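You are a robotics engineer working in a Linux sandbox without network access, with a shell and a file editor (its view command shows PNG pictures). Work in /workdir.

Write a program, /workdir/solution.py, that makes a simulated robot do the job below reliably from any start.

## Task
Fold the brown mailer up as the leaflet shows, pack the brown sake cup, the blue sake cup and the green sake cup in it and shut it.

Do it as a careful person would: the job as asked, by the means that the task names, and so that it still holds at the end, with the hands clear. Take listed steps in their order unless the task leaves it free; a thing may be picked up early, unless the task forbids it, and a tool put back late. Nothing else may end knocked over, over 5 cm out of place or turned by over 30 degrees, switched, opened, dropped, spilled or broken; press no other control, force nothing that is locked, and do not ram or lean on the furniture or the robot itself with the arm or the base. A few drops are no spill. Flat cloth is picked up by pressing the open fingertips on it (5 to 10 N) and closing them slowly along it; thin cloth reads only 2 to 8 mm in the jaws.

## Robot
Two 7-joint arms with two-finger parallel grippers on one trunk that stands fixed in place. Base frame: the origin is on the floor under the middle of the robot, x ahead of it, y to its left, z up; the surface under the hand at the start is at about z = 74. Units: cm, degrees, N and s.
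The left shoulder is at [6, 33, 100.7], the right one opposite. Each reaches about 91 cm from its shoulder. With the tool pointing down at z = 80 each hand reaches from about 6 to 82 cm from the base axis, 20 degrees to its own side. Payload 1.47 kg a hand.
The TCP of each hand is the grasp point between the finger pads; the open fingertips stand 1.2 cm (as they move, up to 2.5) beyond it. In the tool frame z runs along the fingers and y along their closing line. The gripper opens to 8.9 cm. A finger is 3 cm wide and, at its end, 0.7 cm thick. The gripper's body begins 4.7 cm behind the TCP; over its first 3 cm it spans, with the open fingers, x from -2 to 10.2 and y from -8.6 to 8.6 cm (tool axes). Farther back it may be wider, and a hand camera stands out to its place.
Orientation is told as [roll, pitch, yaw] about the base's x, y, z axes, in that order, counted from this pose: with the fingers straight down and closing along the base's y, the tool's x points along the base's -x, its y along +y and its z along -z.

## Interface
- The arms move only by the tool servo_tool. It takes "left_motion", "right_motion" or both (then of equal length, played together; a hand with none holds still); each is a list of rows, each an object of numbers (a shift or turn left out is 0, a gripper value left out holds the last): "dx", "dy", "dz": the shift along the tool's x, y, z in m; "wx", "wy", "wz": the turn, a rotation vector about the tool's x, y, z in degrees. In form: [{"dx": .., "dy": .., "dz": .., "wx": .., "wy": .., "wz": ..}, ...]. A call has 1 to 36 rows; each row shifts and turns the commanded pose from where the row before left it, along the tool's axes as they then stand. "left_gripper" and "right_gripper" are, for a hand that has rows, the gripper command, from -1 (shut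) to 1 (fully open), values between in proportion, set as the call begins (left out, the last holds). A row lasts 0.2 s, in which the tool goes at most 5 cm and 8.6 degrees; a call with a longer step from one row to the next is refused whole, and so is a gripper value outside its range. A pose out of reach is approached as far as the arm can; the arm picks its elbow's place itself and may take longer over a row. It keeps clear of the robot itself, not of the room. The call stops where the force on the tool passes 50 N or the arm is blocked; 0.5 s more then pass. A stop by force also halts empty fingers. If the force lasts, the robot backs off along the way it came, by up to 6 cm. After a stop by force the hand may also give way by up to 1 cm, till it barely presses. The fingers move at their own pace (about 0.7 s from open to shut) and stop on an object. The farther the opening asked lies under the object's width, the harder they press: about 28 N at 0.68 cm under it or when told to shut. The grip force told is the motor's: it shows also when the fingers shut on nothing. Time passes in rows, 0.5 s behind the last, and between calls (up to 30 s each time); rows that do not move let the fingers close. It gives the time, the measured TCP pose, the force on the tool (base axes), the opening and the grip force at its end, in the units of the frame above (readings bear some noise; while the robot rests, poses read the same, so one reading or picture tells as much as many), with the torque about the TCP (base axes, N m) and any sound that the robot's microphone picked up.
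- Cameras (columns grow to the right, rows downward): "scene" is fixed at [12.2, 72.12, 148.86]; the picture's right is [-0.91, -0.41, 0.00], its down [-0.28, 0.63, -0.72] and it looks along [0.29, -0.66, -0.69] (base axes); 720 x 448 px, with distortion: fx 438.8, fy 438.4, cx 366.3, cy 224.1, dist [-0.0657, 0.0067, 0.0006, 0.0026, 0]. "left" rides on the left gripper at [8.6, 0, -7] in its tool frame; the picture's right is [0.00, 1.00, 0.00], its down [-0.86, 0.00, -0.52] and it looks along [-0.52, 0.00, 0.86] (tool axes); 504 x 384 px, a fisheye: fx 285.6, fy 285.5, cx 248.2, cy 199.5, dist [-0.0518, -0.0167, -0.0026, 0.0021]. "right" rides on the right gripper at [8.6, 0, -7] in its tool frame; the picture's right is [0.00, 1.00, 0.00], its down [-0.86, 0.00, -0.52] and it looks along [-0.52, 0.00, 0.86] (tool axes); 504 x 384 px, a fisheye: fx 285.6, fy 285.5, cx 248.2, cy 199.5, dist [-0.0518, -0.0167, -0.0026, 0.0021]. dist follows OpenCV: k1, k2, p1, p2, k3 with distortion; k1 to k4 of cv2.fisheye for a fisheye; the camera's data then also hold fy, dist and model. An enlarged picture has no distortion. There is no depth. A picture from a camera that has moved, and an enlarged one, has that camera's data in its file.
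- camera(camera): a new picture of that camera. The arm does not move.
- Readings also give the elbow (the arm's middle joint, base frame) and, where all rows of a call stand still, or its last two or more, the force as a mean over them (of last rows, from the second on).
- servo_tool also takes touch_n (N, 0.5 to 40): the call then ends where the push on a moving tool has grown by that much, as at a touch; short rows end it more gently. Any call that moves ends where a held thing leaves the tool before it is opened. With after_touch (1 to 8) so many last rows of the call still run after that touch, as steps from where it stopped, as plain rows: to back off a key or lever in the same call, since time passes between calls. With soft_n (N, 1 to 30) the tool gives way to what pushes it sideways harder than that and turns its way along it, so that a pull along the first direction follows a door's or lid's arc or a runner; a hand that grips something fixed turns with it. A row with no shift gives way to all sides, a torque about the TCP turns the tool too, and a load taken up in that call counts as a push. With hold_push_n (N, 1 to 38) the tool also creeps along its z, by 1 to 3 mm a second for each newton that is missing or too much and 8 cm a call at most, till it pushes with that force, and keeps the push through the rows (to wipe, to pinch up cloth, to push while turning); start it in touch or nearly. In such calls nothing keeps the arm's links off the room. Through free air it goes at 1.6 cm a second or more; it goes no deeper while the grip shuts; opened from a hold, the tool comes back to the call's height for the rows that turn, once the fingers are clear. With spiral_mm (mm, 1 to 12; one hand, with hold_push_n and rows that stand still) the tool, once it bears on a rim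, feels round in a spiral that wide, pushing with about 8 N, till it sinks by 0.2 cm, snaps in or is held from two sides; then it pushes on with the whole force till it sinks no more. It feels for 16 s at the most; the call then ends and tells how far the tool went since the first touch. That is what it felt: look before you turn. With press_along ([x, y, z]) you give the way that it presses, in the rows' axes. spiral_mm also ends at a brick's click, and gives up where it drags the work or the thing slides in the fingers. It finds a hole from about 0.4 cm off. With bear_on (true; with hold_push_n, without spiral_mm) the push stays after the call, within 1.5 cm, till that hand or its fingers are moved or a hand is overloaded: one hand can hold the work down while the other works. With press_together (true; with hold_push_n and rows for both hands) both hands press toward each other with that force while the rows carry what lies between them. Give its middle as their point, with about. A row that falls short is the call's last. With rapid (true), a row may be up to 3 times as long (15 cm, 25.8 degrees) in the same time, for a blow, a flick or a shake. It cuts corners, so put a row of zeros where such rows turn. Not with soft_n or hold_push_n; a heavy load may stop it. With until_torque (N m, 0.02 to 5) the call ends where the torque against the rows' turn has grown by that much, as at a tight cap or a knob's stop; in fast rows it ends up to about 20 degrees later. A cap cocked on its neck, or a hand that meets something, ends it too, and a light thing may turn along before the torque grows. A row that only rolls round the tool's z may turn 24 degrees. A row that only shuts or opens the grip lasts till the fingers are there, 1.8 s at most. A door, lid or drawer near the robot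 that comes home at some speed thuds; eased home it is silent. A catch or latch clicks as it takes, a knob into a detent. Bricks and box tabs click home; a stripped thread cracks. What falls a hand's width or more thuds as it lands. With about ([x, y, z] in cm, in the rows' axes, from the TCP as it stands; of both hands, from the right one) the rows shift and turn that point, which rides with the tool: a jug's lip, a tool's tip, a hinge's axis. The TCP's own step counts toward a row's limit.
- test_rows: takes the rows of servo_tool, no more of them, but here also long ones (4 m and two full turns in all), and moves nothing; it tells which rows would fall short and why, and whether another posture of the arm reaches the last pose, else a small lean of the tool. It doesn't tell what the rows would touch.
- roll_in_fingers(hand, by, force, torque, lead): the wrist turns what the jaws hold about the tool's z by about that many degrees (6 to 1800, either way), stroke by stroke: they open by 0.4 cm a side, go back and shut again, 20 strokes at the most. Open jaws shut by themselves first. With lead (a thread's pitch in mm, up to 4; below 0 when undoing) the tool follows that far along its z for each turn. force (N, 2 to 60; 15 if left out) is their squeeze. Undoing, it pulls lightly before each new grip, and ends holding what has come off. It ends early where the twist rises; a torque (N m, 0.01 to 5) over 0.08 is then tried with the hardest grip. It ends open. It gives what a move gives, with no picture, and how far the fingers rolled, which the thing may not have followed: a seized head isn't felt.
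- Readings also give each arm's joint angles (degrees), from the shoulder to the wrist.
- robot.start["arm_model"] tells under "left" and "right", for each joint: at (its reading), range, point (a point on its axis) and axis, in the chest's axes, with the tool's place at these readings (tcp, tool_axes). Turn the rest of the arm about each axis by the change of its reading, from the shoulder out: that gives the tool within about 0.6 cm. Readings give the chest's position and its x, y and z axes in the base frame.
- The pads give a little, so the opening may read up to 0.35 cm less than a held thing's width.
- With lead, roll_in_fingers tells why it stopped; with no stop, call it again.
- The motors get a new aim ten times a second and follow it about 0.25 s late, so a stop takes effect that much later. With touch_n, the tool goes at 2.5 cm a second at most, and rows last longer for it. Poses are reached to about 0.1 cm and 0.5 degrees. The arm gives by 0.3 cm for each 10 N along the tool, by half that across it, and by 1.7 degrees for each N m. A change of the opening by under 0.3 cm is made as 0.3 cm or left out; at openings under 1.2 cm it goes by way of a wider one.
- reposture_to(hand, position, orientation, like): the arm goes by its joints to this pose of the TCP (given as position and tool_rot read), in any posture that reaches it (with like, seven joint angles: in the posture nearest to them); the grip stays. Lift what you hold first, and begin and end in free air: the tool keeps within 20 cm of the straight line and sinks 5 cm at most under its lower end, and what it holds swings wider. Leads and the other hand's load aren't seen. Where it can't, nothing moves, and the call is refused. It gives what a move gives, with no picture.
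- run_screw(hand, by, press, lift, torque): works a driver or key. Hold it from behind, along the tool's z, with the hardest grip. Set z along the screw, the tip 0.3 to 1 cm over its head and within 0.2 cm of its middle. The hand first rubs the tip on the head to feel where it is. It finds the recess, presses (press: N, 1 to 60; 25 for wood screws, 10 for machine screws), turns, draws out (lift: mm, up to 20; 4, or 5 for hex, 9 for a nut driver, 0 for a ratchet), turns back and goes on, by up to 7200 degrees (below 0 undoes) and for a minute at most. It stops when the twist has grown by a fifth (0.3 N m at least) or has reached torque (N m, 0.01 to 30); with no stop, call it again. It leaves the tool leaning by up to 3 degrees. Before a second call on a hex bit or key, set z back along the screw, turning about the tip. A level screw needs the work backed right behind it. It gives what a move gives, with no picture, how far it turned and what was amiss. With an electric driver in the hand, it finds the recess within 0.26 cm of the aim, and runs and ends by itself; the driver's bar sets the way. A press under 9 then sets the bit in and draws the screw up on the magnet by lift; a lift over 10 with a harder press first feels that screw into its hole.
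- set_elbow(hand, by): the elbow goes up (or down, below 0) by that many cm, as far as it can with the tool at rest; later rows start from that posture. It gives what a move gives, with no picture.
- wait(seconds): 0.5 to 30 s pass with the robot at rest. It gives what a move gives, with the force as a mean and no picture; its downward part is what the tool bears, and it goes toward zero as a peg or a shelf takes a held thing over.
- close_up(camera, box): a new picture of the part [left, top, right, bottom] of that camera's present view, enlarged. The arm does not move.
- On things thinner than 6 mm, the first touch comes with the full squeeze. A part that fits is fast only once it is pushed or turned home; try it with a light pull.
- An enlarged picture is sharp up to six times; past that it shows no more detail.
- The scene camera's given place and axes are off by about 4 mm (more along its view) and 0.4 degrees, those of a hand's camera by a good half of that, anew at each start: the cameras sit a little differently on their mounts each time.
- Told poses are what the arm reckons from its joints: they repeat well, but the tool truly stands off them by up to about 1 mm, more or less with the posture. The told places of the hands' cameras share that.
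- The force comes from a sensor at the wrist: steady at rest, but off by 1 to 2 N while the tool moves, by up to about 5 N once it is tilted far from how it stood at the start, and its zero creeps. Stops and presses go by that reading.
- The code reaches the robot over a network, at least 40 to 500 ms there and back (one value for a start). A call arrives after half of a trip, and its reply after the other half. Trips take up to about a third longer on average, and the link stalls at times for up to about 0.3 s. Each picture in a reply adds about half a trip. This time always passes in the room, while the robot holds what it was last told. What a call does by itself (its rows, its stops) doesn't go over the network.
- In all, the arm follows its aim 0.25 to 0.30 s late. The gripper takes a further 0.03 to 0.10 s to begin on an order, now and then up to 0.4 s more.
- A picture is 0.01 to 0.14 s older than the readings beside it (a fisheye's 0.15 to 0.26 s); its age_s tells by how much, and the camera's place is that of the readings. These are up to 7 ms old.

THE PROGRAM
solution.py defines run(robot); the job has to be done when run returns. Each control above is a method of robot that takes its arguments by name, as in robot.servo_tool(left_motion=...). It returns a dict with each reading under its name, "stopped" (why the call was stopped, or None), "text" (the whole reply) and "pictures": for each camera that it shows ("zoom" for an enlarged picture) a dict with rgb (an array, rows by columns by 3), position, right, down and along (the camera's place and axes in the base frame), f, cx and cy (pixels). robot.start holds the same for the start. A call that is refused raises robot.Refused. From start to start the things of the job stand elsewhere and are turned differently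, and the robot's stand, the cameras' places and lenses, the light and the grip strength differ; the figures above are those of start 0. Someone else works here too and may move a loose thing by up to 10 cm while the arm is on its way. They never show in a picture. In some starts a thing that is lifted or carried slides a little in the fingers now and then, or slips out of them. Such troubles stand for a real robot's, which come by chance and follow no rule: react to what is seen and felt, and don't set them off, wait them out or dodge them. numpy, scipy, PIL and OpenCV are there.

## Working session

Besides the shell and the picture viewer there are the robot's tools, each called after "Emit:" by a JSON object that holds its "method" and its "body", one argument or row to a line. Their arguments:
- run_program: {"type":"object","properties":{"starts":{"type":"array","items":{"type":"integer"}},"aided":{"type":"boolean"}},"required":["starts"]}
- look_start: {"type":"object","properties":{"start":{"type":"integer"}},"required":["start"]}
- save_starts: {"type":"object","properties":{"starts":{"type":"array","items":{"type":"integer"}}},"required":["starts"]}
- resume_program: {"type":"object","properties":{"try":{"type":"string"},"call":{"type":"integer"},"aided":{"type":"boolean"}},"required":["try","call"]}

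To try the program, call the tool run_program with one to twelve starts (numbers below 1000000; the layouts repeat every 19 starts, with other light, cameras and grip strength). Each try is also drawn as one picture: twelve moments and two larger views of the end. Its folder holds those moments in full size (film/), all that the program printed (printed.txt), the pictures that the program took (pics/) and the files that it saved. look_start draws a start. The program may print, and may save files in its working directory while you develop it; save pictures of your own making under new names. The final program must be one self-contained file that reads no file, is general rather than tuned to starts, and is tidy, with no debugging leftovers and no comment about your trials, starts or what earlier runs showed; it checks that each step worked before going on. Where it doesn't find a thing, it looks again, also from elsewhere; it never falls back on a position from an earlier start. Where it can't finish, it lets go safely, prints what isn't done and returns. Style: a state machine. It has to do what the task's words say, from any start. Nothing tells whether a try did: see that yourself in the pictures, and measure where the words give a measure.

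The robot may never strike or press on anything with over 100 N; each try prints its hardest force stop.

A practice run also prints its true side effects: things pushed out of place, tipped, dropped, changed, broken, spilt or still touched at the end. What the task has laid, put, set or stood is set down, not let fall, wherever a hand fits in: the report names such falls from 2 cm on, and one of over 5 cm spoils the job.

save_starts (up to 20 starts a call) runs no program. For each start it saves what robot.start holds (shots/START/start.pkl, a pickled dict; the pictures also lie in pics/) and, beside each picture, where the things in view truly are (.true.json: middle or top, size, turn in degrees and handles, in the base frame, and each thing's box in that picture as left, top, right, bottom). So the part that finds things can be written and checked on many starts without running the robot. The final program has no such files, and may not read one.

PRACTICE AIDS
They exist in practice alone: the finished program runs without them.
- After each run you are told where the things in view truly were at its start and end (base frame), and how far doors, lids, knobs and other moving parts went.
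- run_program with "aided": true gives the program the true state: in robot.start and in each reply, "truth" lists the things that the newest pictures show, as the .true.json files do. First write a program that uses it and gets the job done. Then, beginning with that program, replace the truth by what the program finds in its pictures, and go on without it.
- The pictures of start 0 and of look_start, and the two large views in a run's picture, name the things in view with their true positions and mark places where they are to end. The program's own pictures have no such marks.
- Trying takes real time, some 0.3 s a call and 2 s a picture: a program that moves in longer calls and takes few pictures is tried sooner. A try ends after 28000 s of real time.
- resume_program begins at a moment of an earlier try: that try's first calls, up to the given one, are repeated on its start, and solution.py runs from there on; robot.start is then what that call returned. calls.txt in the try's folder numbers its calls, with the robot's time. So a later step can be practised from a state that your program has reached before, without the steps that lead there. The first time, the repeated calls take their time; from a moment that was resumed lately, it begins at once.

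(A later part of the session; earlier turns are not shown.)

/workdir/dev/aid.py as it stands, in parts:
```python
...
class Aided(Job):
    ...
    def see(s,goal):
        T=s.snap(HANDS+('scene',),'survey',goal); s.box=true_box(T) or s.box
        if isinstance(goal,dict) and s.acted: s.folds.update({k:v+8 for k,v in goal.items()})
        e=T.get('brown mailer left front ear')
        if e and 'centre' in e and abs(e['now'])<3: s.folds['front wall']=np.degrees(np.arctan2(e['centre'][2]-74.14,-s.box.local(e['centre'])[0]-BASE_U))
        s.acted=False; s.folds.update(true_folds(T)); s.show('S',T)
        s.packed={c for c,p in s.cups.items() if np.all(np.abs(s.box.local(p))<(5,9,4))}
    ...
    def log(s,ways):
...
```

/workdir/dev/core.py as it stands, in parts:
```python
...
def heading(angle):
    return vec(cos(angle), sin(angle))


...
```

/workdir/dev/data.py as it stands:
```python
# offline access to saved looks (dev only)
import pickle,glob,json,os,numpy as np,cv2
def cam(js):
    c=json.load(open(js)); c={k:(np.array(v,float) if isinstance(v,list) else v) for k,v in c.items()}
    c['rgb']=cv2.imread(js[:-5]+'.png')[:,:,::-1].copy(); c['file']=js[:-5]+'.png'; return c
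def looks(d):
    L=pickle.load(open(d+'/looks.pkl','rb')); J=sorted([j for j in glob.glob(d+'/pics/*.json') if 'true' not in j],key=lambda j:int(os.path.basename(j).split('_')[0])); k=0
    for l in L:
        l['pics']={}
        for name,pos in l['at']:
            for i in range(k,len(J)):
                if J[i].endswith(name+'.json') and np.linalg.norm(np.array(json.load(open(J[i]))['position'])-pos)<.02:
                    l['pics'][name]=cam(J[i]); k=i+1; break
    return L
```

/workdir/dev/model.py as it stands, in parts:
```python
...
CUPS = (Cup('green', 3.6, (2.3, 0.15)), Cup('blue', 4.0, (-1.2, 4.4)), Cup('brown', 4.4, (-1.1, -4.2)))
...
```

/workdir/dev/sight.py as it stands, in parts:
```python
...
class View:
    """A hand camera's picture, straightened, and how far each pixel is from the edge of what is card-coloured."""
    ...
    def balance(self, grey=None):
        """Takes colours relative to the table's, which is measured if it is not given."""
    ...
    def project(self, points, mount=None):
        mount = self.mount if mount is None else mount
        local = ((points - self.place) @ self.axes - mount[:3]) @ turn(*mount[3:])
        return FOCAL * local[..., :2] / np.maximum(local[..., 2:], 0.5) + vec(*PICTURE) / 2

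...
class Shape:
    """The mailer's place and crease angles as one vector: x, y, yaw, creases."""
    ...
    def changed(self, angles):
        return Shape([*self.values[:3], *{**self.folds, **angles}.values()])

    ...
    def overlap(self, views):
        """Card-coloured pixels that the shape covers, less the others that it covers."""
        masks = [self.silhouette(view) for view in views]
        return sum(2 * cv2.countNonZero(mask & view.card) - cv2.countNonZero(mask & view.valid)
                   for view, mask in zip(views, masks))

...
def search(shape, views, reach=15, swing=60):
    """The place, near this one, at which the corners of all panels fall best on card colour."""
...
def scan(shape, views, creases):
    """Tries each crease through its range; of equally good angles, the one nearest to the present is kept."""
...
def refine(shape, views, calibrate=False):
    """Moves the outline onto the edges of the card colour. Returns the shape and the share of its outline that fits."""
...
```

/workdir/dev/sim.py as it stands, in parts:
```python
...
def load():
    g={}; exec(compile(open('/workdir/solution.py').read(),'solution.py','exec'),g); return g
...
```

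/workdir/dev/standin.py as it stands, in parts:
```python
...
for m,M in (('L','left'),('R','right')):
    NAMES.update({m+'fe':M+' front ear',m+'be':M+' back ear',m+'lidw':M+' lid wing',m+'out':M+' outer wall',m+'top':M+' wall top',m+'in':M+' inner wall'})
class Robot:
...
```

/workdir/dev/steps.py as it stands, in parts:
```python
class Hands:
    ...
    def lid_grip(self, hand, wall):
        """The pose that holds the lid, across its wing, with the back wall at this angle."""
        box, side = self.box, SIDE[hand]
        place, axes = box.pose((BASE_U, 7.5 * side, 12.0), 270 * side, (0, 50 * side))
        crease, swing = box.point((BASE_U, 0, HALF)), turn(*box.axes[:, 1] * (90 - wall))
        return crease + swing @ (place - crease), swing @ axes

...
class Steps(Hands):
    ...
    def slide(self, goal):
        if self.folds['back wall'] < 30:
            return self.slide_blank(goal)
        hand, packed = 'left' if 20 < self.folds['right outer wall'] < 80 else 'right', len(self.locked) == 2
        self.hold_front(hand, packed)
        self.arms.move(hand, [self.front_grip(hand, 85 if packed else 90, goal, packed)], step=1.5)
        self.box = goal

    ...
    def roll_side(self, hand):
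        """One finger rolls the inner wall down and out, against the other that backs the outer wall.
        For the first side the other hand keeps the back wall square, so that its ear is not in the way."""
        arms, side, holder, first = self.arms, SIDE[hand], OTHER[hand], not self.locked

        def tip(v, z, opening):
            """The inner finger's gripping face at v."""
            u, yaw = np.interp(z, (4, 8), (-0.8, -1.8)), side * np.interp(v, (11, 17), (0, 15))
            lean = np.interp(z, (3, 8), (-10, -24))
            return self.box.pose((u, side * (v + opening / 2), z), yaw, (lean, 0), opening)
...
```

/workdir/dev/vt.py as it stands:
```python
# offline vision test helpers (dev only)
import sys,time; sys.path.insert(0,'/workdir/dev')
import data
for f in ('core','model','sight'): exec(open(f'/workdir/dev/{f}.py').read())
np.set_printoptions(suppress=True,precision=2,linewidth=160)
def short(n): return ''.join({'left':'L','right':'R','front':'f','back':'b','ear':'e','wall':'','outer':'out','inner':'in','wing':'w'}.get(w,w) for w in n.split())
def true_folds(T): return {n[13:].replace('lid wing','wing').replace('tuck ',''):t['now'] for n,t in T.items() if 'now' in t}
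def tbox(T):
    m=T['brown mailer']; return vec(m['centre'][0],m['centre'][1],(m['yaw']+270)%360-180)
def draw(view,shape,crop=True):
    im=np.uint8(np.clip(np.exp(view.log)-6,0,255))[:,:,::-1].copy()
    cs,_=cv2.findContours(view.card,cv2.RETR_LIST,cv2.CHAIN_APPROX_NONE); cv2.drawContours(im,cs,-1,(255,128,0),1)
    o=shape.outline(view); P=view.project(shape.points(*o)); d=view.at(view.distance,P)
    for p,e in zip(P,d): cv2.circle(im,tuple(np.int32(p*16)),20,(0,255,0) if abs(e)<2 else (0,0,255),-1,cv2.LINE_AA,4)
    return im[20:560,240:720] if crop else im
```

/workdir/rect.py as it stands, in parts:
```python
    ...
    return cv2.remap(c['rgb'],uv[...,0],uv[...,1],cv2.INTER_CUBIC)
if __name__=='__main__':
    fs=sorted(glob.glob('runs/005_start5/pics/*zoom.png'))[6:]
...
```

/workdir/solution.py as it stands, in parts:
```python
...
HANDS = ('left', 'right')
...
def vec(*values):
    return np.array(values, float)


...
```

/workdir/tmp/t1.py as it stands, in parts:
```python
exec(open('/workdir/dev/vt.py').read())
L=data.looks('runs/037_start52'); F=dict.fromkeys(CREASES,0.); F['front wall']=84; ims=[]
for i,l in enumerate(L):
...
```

```bash
cd /workdir && cat > tmp/t2.py <<'E'
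exec(open('/workdir/dev/vt.py').read())
import glob
ims=[]
for d in sorted(glob.glob('runs/035*')):
    L=data.looks(d); l=L[0]; T={t['name']:t for t in l['truth']}; b=tbox(T)
    V=[View(h,l['pics'][h],np.zeros(6)) for h in HANDS]; g=[v.balance() for v in V]
    W=[View(h,data.cam(d+f'/pics/000_{h}.json'),np.zeros(6)) for h in HANDS]; g2=[v.balance() for v in W]
    s=Shape([*b]+[0]*len(CREASES))
    s,q,m,o=refine(s,V+W,True); print(d,s.values[:3]-b,'q%.2f o%.2f'%(q,o),*m.values(),' '.join('%s%+.0f'%(short(k),a) for k,a in s.folds.items() if abs(a)>1.5),np.array(g2)-g)
    if d[-2:] in('52','73'):
        for v in V+W: v.mount=m[v.hand]
        ims.append(np.hstack([cv2.resize(draw(v,s,False),None,fx=.66,fy=.66,interpolation=cv2.INTER_AREA) for v in (V[0],*W)]))
cv2.imwrite('tmp/v1.png',np.vstack(ims))
E
python3 tmp/t2.py
```

```text
runs/035_start1 [ 0.06 -0.14 -0.17] q0.96 o-0.96 [ 0.15  0.32 -0.13  0.21 -0.03 -0.  ] [ 0.07  0.12 -0.03  0.09 -0.11 -0.05] Lfe-2 Lbe-2 Lout-2 [[-0.  0. -0.]
 [ 0.  0. -0.]]
runs/035_start22 [-0.03 -0.01 -0.16] q0.96 o-0.75 [ 0.08  0.1   0.25  0.05  0.01 -0.12] [ 0.21  0.16  0.09  0.1  -0.04 -0.15]  [[ 0.    0.    0.  ]
 [-0.01  0.   -0.  ]]
runs/035_start52 [ 0.06  0.04 -0.22] q0.91 o-0.98 [-0.05  0.12 -0.53  0.16  0.07  0.12] [0.15 0.22 0.02 0.04 0.05 0.19] f-2 b-2 Lfe-2 Lbe-2 Lout-3 Ltop+2 Lin+2 Rfe-2 Rbe-2 Rout-2 [[-0.  0. -0.]
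 [ 0.  0. -0.]]
runs/035_start73 [0.   0.03 0.16] q0.96 o-0.56 [ 0.1   0.12  0.32 -0.07 -0.03  0.11] [-0.13  0.37  0.52 -0.17  0.15  0.16]  [[ 0.  0.  0.]
 [ 0.  0. -0.]]
```

View /workdir/tmp/v1.png

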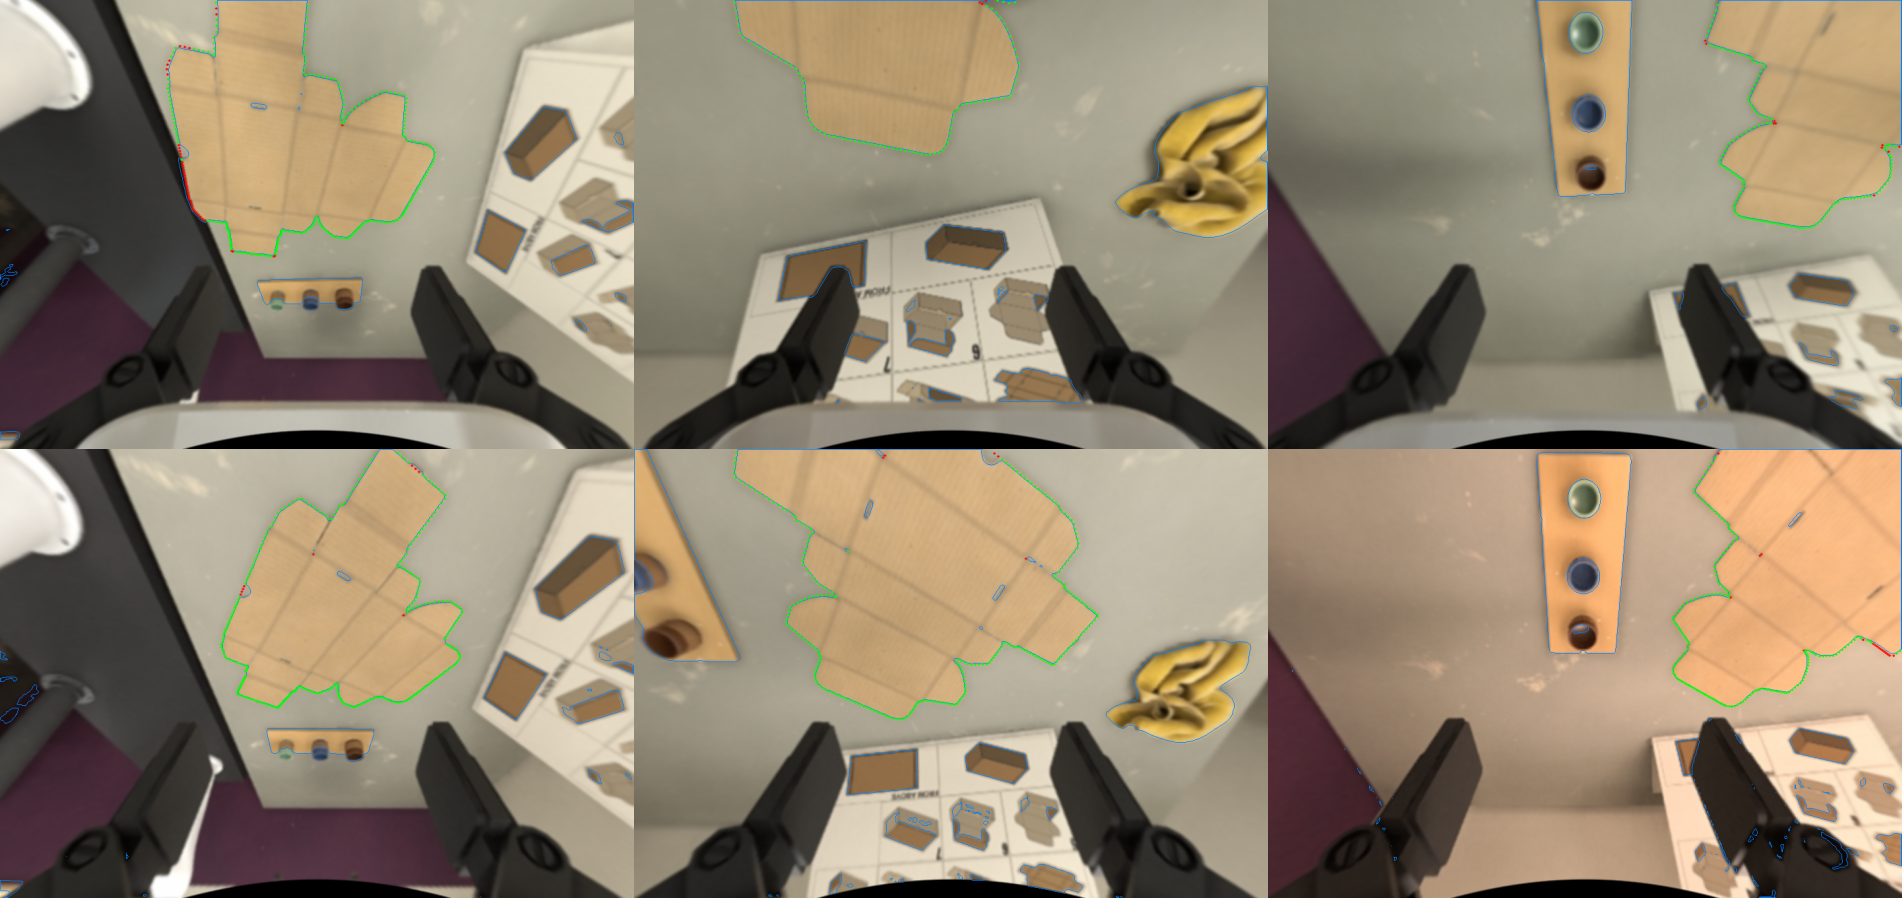

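```bash
cd /workdir && cat > tmp/t3.py <<'E'
exec(open('/workdir/dev/vt.py').read())
import glob
def calib(d):
    L=data.looks(d); l=L[0]
    V=[View(h,l['pics'][h],np.zeros(6)) for h in HANDS]+[View(h,data.cam(d+f'/pics/000_{h}.json'),np.zeros(6)) for h in HANDS]; g=[v.balance() for v in V]
    s=search(Shape([35,17,0]+[0]*len(CREASES)),V); s,q,m,o=refine(s,V,True); return m
EXP={'front wall':{'front wall':84},'flap17':{'flap':30},'back wall':{'back wall':79,'lid':3},'flap66':{'flap':78},'lid':{'lid':91,'back wall':90,'flap':90}}
for h in HANDS:
    EXP[h+' front ear']={h+' front ear':82,h+' back ear':82}; EXP[h+' outer wall35']={h+' outer wall':51}; EXP[h+' wing']={h+' wing':95}
    EXP[h+' outer wall83']={h+' outer wall':90,h+' wall top':94,h+' inner wall':85,h+' front ear':90,h+' back ear':90,'front wall':88,'back wall':88}
def expect(goal):
    if not isinstance(goal,dict) or not goal: return {}
    k,v=next(iter(goal.items())); return EXP.get(k) or EXP[k+str(v)]
def fit(guess,V,creases):
    s=search(guess,V); s=refine(s,V)[0].changed(guess.folds); s=scan(s,V,creases); return refine(s,V)[:2]
if __name__=='__main__':
  m=calib('runs/035_start52')
  L=data.looks('runs/037_start52'); s=Shape([35,17,0,84]+[0]*15); ims=[]
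  for i,l in enumerate(L):
    if l['kind']!='survey': continue
    T={t['name']:t for t in l['truth']}; F=true_folds(T); b=tbox(T); E=expect(l['goal'])
    V=[View(h,l['pics'][h],m[h]) for h in HANDS]; g=[v.balance() for v in V]
    t=time.time(); R=[fit(g,V,E) for g in (s.changed(E),s)]; o=[r[0].overlap(V) for r in R]; s=R[0][0]
    print(i,s.values[:3]-b,'q%.2f/%.2f %d %.1fs'%(R[0][1],R[1][1],o[0]-o[1],time.time()-t),' '.join('%s=%.0f(%.0f)'%(short(k),s.folds[k],F.get(k,-99)) for k in CREASES if k in E or abs(s.folds[k]-F.get(k,s.folds[k]))>3))
    if i in(3,5,9,24): ims+=[draw(v,s) for v in V]
  cv2.imwrite('tmp/v1.png',np.vstack([np.hstack(ims[:4]),np.hstack(ims[4:])]))
E
python3 tmp/t3.py
```

```text
0 [ 0.05 -0.   -0.23] q0.94/0.94 0 1.6s Rbe=-3(0)
1 [ 0.03  0.03 -0.17] q0.95/0.96 -2 1.6s f=84(-99)
2 [-0.01 -0.02  0.24] q0.95/0.95 -3 1.5s flap=30(-99) Lout=-3(0)
3 [ 0.01 -0.02 -0.47] q0.93/0.90 214 2.0s b=81(-99) lid=1(1)
4 [ 0.06 -0.03 -0.1 ] q0.85/0.85 0 2.1s Lfe=-2(-1) Lbe=-2(-1)
5 [ 0.06 -0.05 -0.06] q0.84/0.84 357 2.2s Lfe=82(84) Lbe=83(79)
6 [ 0.04 -0.07 -0.32] q0.86/0.85 218 1.9s Lfe=81(84) Lbe=84(79) Rfe=82(85) Rbe=90(79) Rout=-4(0)
7 [-0.04  0.03 -0.31] q0.82/0.82 0 1.8s Lfe=81(84) Lbe=86(79) Rfe=81(85) Rbe=90(79) Rout=49(51) Rin=5(1)
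8 [ 0.09 -0.16 -0.01] q0.90/0.89 -41 2.3s f=89(-99) b=89(-99) Lfe=80(84) Lbe=86(79) Ltop=5(1) Lin=6(0) Rfe=88(89) Rbe=88(89) Rout=94(90) Rtop=94(94) Rin=85(85)
9 [ 0.03 -0.17 -0.03] q0.92/0.92 -15 1.7s Lfe=79(84) Lbe=86(79) Lout=-7(-99) Ltop=5(1) Lin=6(0) Rout=95(90)
10 [-0.01 -0.14 -0.11] q0.94/0.94 -38 1.6s Lfe=78(86) Lout=44(-99) Lin=11(1) Rout=95(90)
11 [ 0.04 -0.02 -0.33] q0.93/0.52 28906 2.3s f=92(-99) b=88(89) flap=26(30) Lfe=84(-99) Lbe=92(89) Lout=95(90) Ltop=94(94) Lin=85(85) Rout=94(90)
12 [ 0.08 -0.03 -0.58] q0.91/0.91 0 1.7s lid=4(0) flap=25(30) Lout=95(90) Rout=95(90)
15 [ 0.09 -0.01 -0.63] q0.94/0.94 0 1.6s lid=4(0) flap=25(30) Lout=96(90) Rfe=81(89) Rout=95(90)
18 [ 0.08 -0.   -0.65] q0.94/0.94 0 1.7s lid=4(0) flap=25(30) Lout=95(90) Rout=95(90)
21 [ 0.08 -0.   -0.63] q0.95/0.95 0 1.6s lid=4(0) flap=25(30) Lout=96(90) Rout=95(90)
22 [ 0.03 -0.01 -0.15] q0.88/0.88 4 1.9s lid=3(-1) flap=81(78) Lout=96(90) Rout=94(90)
23 [ 0.05 -0.09 -0.44] q0.91/0.89 -201 2.0s Lout=94(90) Rw=98(95) Rout=93(90)
24 [ 0.04 -0.04 -0.28] q0.92/0.92 -75 1.9s flap=81(78) Lw=108(95) Lout=95(90) Rw=99(95) Rout=95(90)
25 [-0.02 -0.05 -0.45] q0.99/0.99 -6 2.3s b=93(91) lid=84(91) flap=89(88) Lw=108(95) Lout=95(90) Rw=98(95) Rout=95(90)
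```

View /workdir/tmp/v1.png

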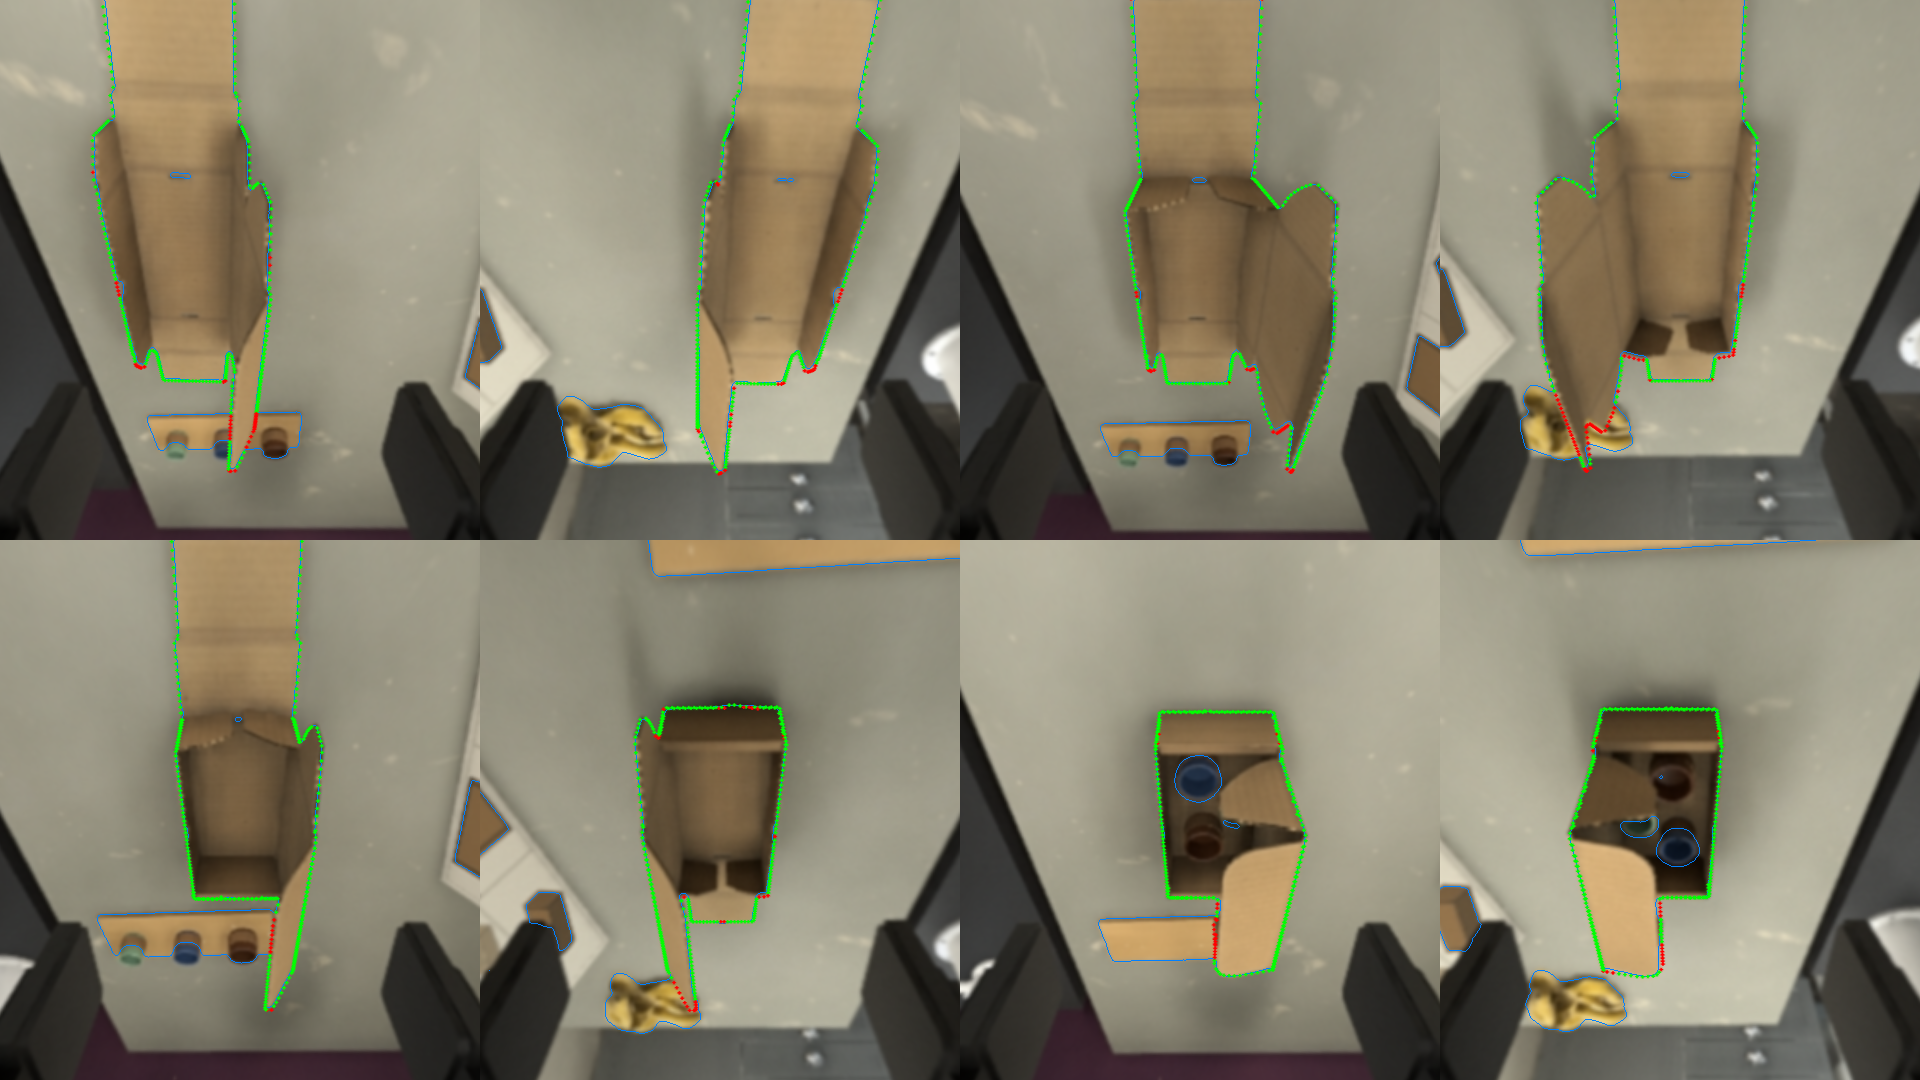

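```bash
cd /workdir
cat > tmp/t4.py <<'E'
exec(open('/workdir/dev/vt.py').read())
L=data.looks('runs/037_start52')
ims=[l['pics']['right']['rgb'] for l in L if l['kind'] in('cups','cup')]
a=np.vstack([np.hstack(ims[0::2]+[L[21]['pics']['left']['rgb']]),np.hstack(ims[1::2]+[L[21]['pics']['right']['rgb']])])
cv2.imwrite('tmp/v1.png',a[:,:,::-1])
for l in L:
    if l['kind'] in('cups','cup'): print(l['kind'],l['pics']['right']['position'],l['pics']['right']['along'])
print([ (t['centre']) for t in L[21]['truth'] if 'cup' in t['name']],L[21]['box'])
print([t for t in L[0]['truth'] if 'mailer' not in t['name'] and 'cup' not in t['name']])
E
python3 tmp/t4.py
```

```text
cups [ 38.53 -18.66 107.91] [ 0.26 -0.16 -0.95]
cup [ 21.69 -12.75  86.9 ] [ 0.53 -0.54 -0.65]
cups [ 38.56 -18.74 107.89] [ 0.26 -0.16 -0.95]
cup [ 30.16 -12.44  86.87] [ 0.53 -0.54 -0.65]
cups [ 38.58 -18.79 107.87] [ 0.26 -0.16 -0.95]
cup [ 38.7  -12.07  86.79] [ 0.54 -0.53 -0.65]
[[40.5, 2.8, 76.2], [40.4, 11.4, 76.2], [44.1, 7.1, 76.2], [40.5, 2.8, 76.2], [40.4, 11.4, 76.2], [44.1, 7.1, 76.2], [40.5, 2.8, 76.2], [40.4, 11.4, 76.2], [44.1, 7.1, 76.2]] (np.float64(41.6), np.float64(7.0), 0.0)
[]
```

View /workdir/tmp/v1.png

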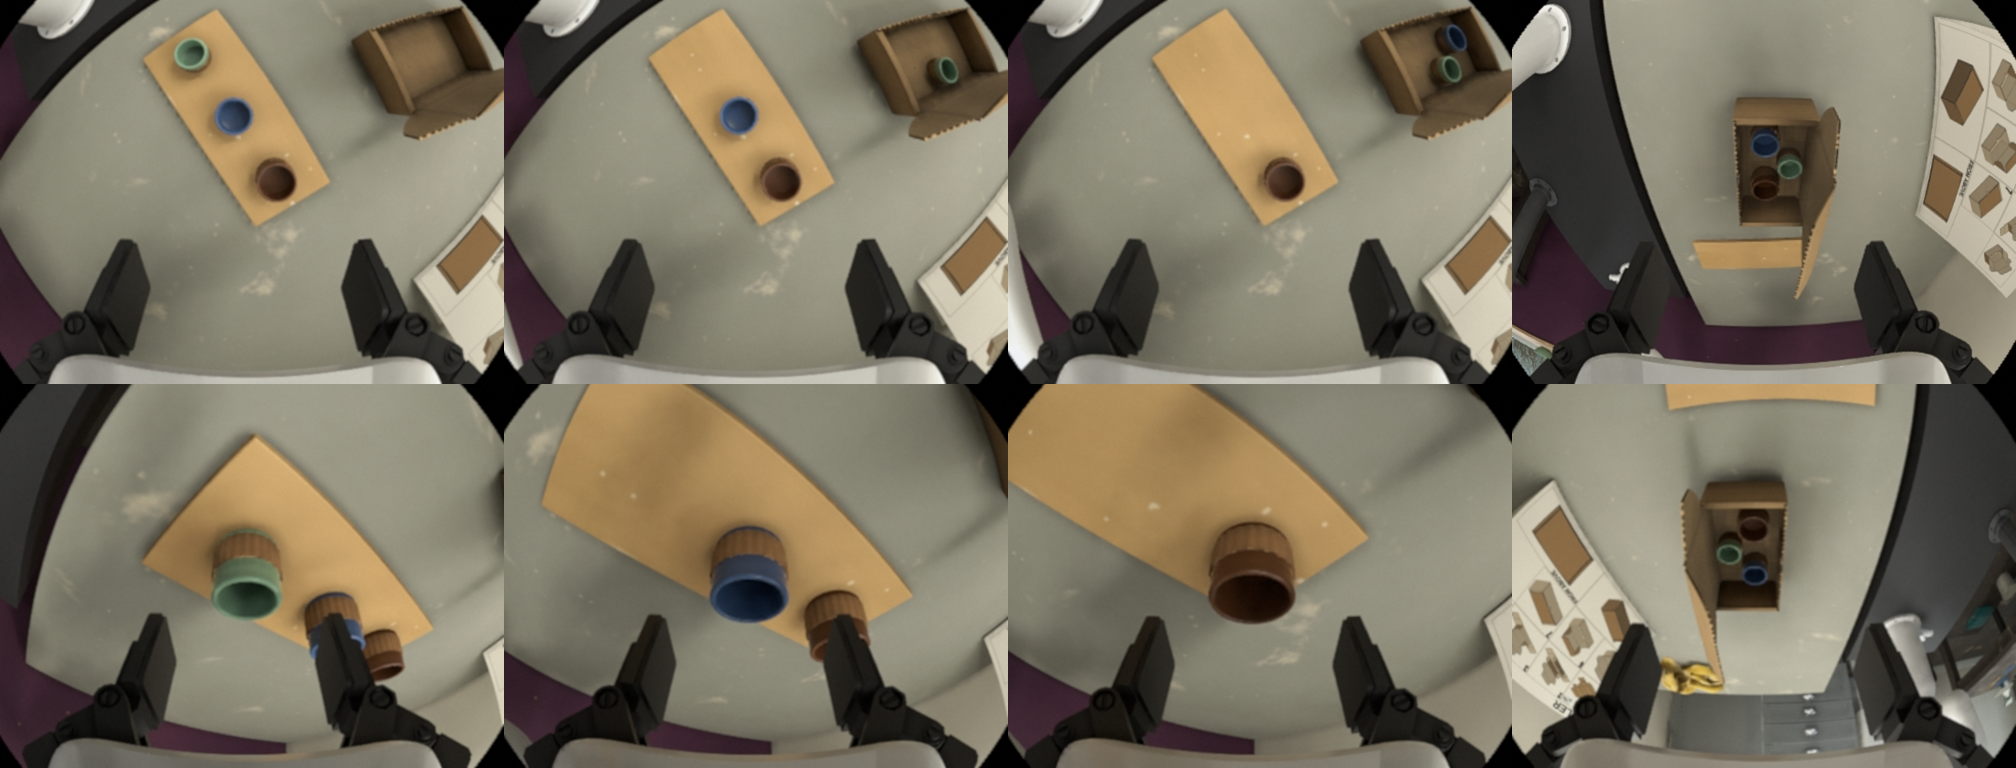

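```bash
cd /workdir && ls shots/0 shots/0/pics; cat > tmp/t5.py <<'E'
exec(open('/workdir/dev/vt.py').read())
import json,pickle,glob
ring=heading(np.arange(0,360,15)).T
def cyl(v,p,w,z0,z1):
    P=np.vstack([np.c_[p[:2]+ring*w/2,np.full(24,z)] for z in (z0,z1)]); m=np.zeros(PICTURE[::-1],np.uint8)
    cv2.fillConvexPoly(m,cv2.convexHull(np.int32(v.project(P))),1); return m
S={}
def add(v,cups,tag):
    T=np.dstack([v.tint[...,0],v.tint[...,2],v.log[...,1]-np.percentile(v.log[...,1],70)]); al=np.zeros(PICTURE[::-1],np.uint8)
    for c,p in cups.items():
        m=cv2.erode(cyl(v,p,c.width,p[2]+.3,p[2]+1.9),np.ones((3,3)))>0; al|=cv2.dilate(cyl(v,p,c.width,p[2]-1.9,p[2]+1.9),np.ones((7,7)))
        if m.sum()>100: S.setdefault(c.name,[]).append((tag,T[m]))
    S.setdefault('card',[]).append((tag,T[(cv2.erode(v.card,np.ones((7,7)))>0)&(al==0)][::20]))
    S.setdefault('rest',[]).append((tag,T[(v.card==0)&(al==0)&(v.log[...,1]>4)][::50]))
tc=lambda L:{c:vec(*t['centre']) for t in L if 'cup' in t['name'] for c in CUPS if abs(max(t['size'][:2])-c.width)<.15}
for k in range(19):
    s=pickle.load(open(f'shots/{k}/start.pkl','rb')); v=View('right',s['pictures']['right'],np.zeros(6)); v.balance()
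    add(v,tc(json.load(open(glob.glob(f'shots/{k}/**/*right.true.json',recursive=True)[0]))['things']),k)
L=data.looks('runs/037_start52'); v=View('right',L[12]['pics']['right'],np.zeros(6)); g=v.balance()
for i in (13,14,17,20,21):
    v=View('right',L[i]['pics']['right'],np.zeros(6)); v.balance(g); add(v,tc(L[i]['truth']),100+i)
im=np.full((700,1500,3),255,np.uint8); col=dict(rest=(150,150,150),card=(0,200,255),green=(0,160,0),blue=(255,0,0),brown=(0,0,160))
for n in col:
    for tag,T in S[n]:
        T=T[np.random.permutation(len(T))[:400]]
        for r,b,l in T:
            cv2.circle(im,(int(350+r*350),int(330-b*350)),1,col[n],-1); cv2.circle(im,(int(1100+r*350),int(150-l*200)),1,col[n],-1)
for x in np.arange(-.8,1.01,.2):
    for x0 in (350,1100): cv2.putText(im,'%.1f'%x,(int(x0+x*350)-10,690),0,.45,(0,0,0)); cv2.line(im,(int(x0+x*350),0),(int(x0+x*350),675),(220,220,220))
    cv2.putText(im,'%.1f'%x,(5,int(330-x*350)),0,.45,(0,0,0))
cv2.imwrite('tmp/v1.png',im)
for n in ('green','blue','brown'): print(n,' '.join('%d:%.2f,%.2f'%(t,*np.median(T,0)[:2]) for t,T in S[n]))
E
python3 tmp/t5.py
```

```text
shots/0:
pics
start.pkl

shots/0/pics:
000_left.json
000_left.png
000_left.true.json
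000_right.json
000_right.png
000_right.true.json
000_scene.json
000_scene.png
000_scene.true.json
green 0:-0.18,-0.11 1:-0.21,-0.10 2:-0.22,-0.12 4:-0.19,-0.11 5:-0.15,-0.08 6:-0.18,-0.11 8:-0.23,-0.11 9:-0.08,-0.11 10:-0.22,-0.11 12:-0.07,-0.13 13:-0.14,-0.12 15:-0.21,-0.11 17:-0.21,-0.11 18:-0.19,-0.10 113:-0.22,-0.12 114:-0.19,-0.14 121:-0.18,-0.17
blue 0:-0.20,0.37 1:-0.21,0.38 2:-0.22,0.38 3:-0.22,0.37 4:-0.20,0.37 5:-0.21,0.37 6:-0.17,0.35 7:-0.17,0.34 8:-0.23,0.39 9:-0.20,0.35 10:-0.25,0.41 12:-0.22,0.38 13:-0.16,0.33 14:-0.23,0.40 15:-0.18,0.35 16:-0.14,0.32 17:-0.21,0.38 18:-0.21,0.38 113:-0.21,0.36 114:0.03,-0.02 117:-0.19,0.34 121:-0.18,0.34
brown 0:0.31,-0.23 1:0.33,-0.22 2:0.34,-0.23 3:0.36,-0.24 4:0.32,-0.21 5:0.31,-0.21 6:0.31,-0.23 7:0.34,-0.21 8:0.33,-0.22 9:0.32,-0.21 10:0.35,-0.27 11:0.30,-0.19 12:0.33,-0.23 13:0.32,-0.21 14:0.34,-0.21 15:0.32,-0.25 16:0.31,-0.20 17:0.30,-0.21 18:0.31,-0.20 113:0.33,-0.22 114:0.29,-0.16 117:0.06,-0.04 120:0.42,-0.36 121:0.36,-0.23
```

View /workdir/tmp/v1.png

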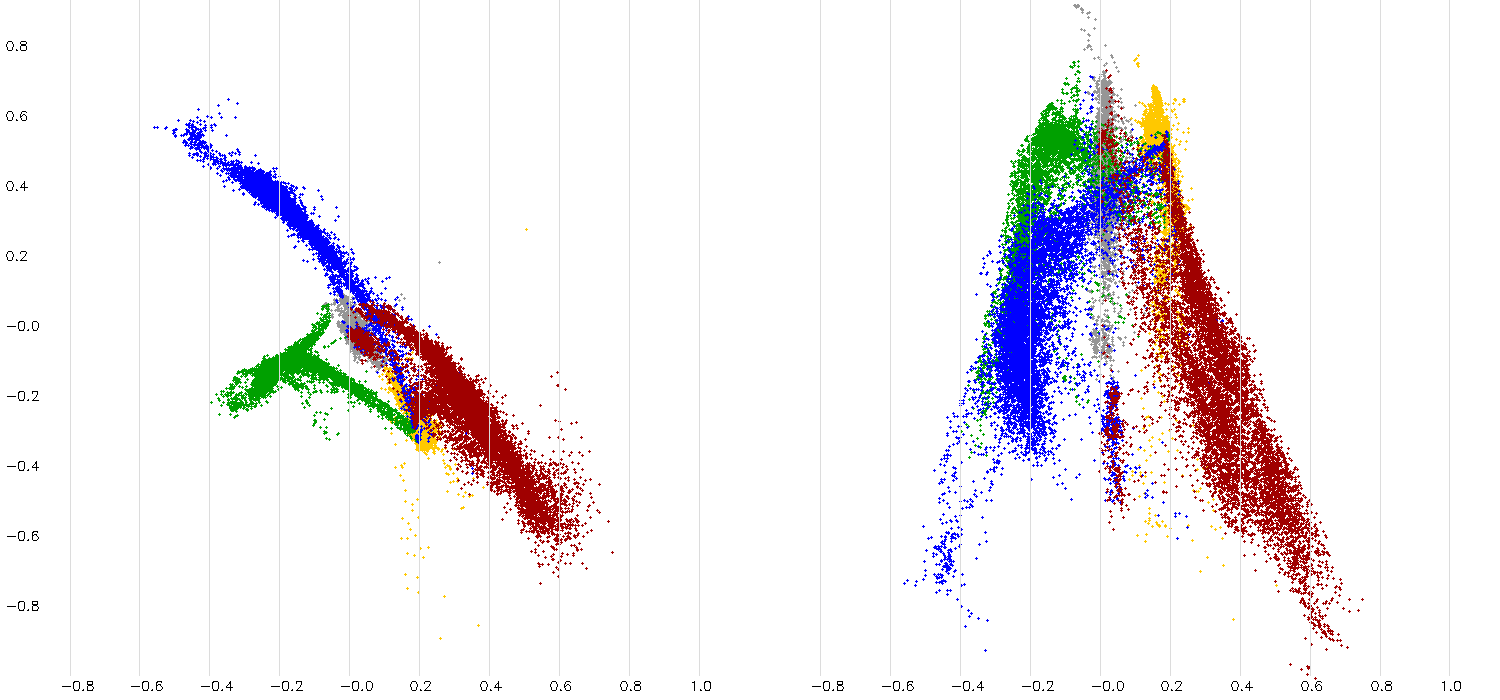

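```bash
cd /workdir && cat > tmp/t6.py <<'E'
exec(open('/workdir/dev/vt.py').read())
import pickle
def masks(v):
    r,b=v.tint[...,0],v.tint[...,2]
    return dict(green=(r+b<-.14)&(r<0),blue=(b-r>.22)&(r<-.03),brown=(r+.6*b>.11)&(b<.02))
col=dict(green=(0,255,0),blue=(255,255,0),brown=(0,0,255))
def show(v,box):
    im=np.uint8(np.clip(np.exp(v.log)-6,0,255))[:,:,::-1].copy()
    for n,m in masks(v).items():
        cs,_=cv2.findContours(np.uint8(m),cv2.RETR_LIST,cv2.CHAIN_APPROX_NONE); cv2.drawContours(im,cs,-1,col[n],1)
    return im[box[1]:box[1]+380,box[0]:box[0]+380]
L=data.looks('runs/037_start52'); g=View('right',L[12]['pics']['right'],np.zeros(6)).balance(); ims=[]
for i,box in ((13,(250,30)),(14,(300,200)),(17,(300,200)),(20,(300,200)),(21,(290,120))):
    v=View('right',L[i]['pics']['right'],np.zeros(6)); v.balance(g); ims.append(show(v,box))
for k in (9,12,16,13,10):
    s=pickle.load(open(f'shots/{k}/start.pkl','rb')); v=View('right',s['pictures']['right'],np.zeros(6)); v.balance(); ims.append(show(v,(330,0)))
cv2.imwrite('tmp/v1.png',np.vstack([np.hstack(ims[:5]),np.hstack(ims[5:])]))
E
python3 tmp/t6.py
```

```text
(no output)
```

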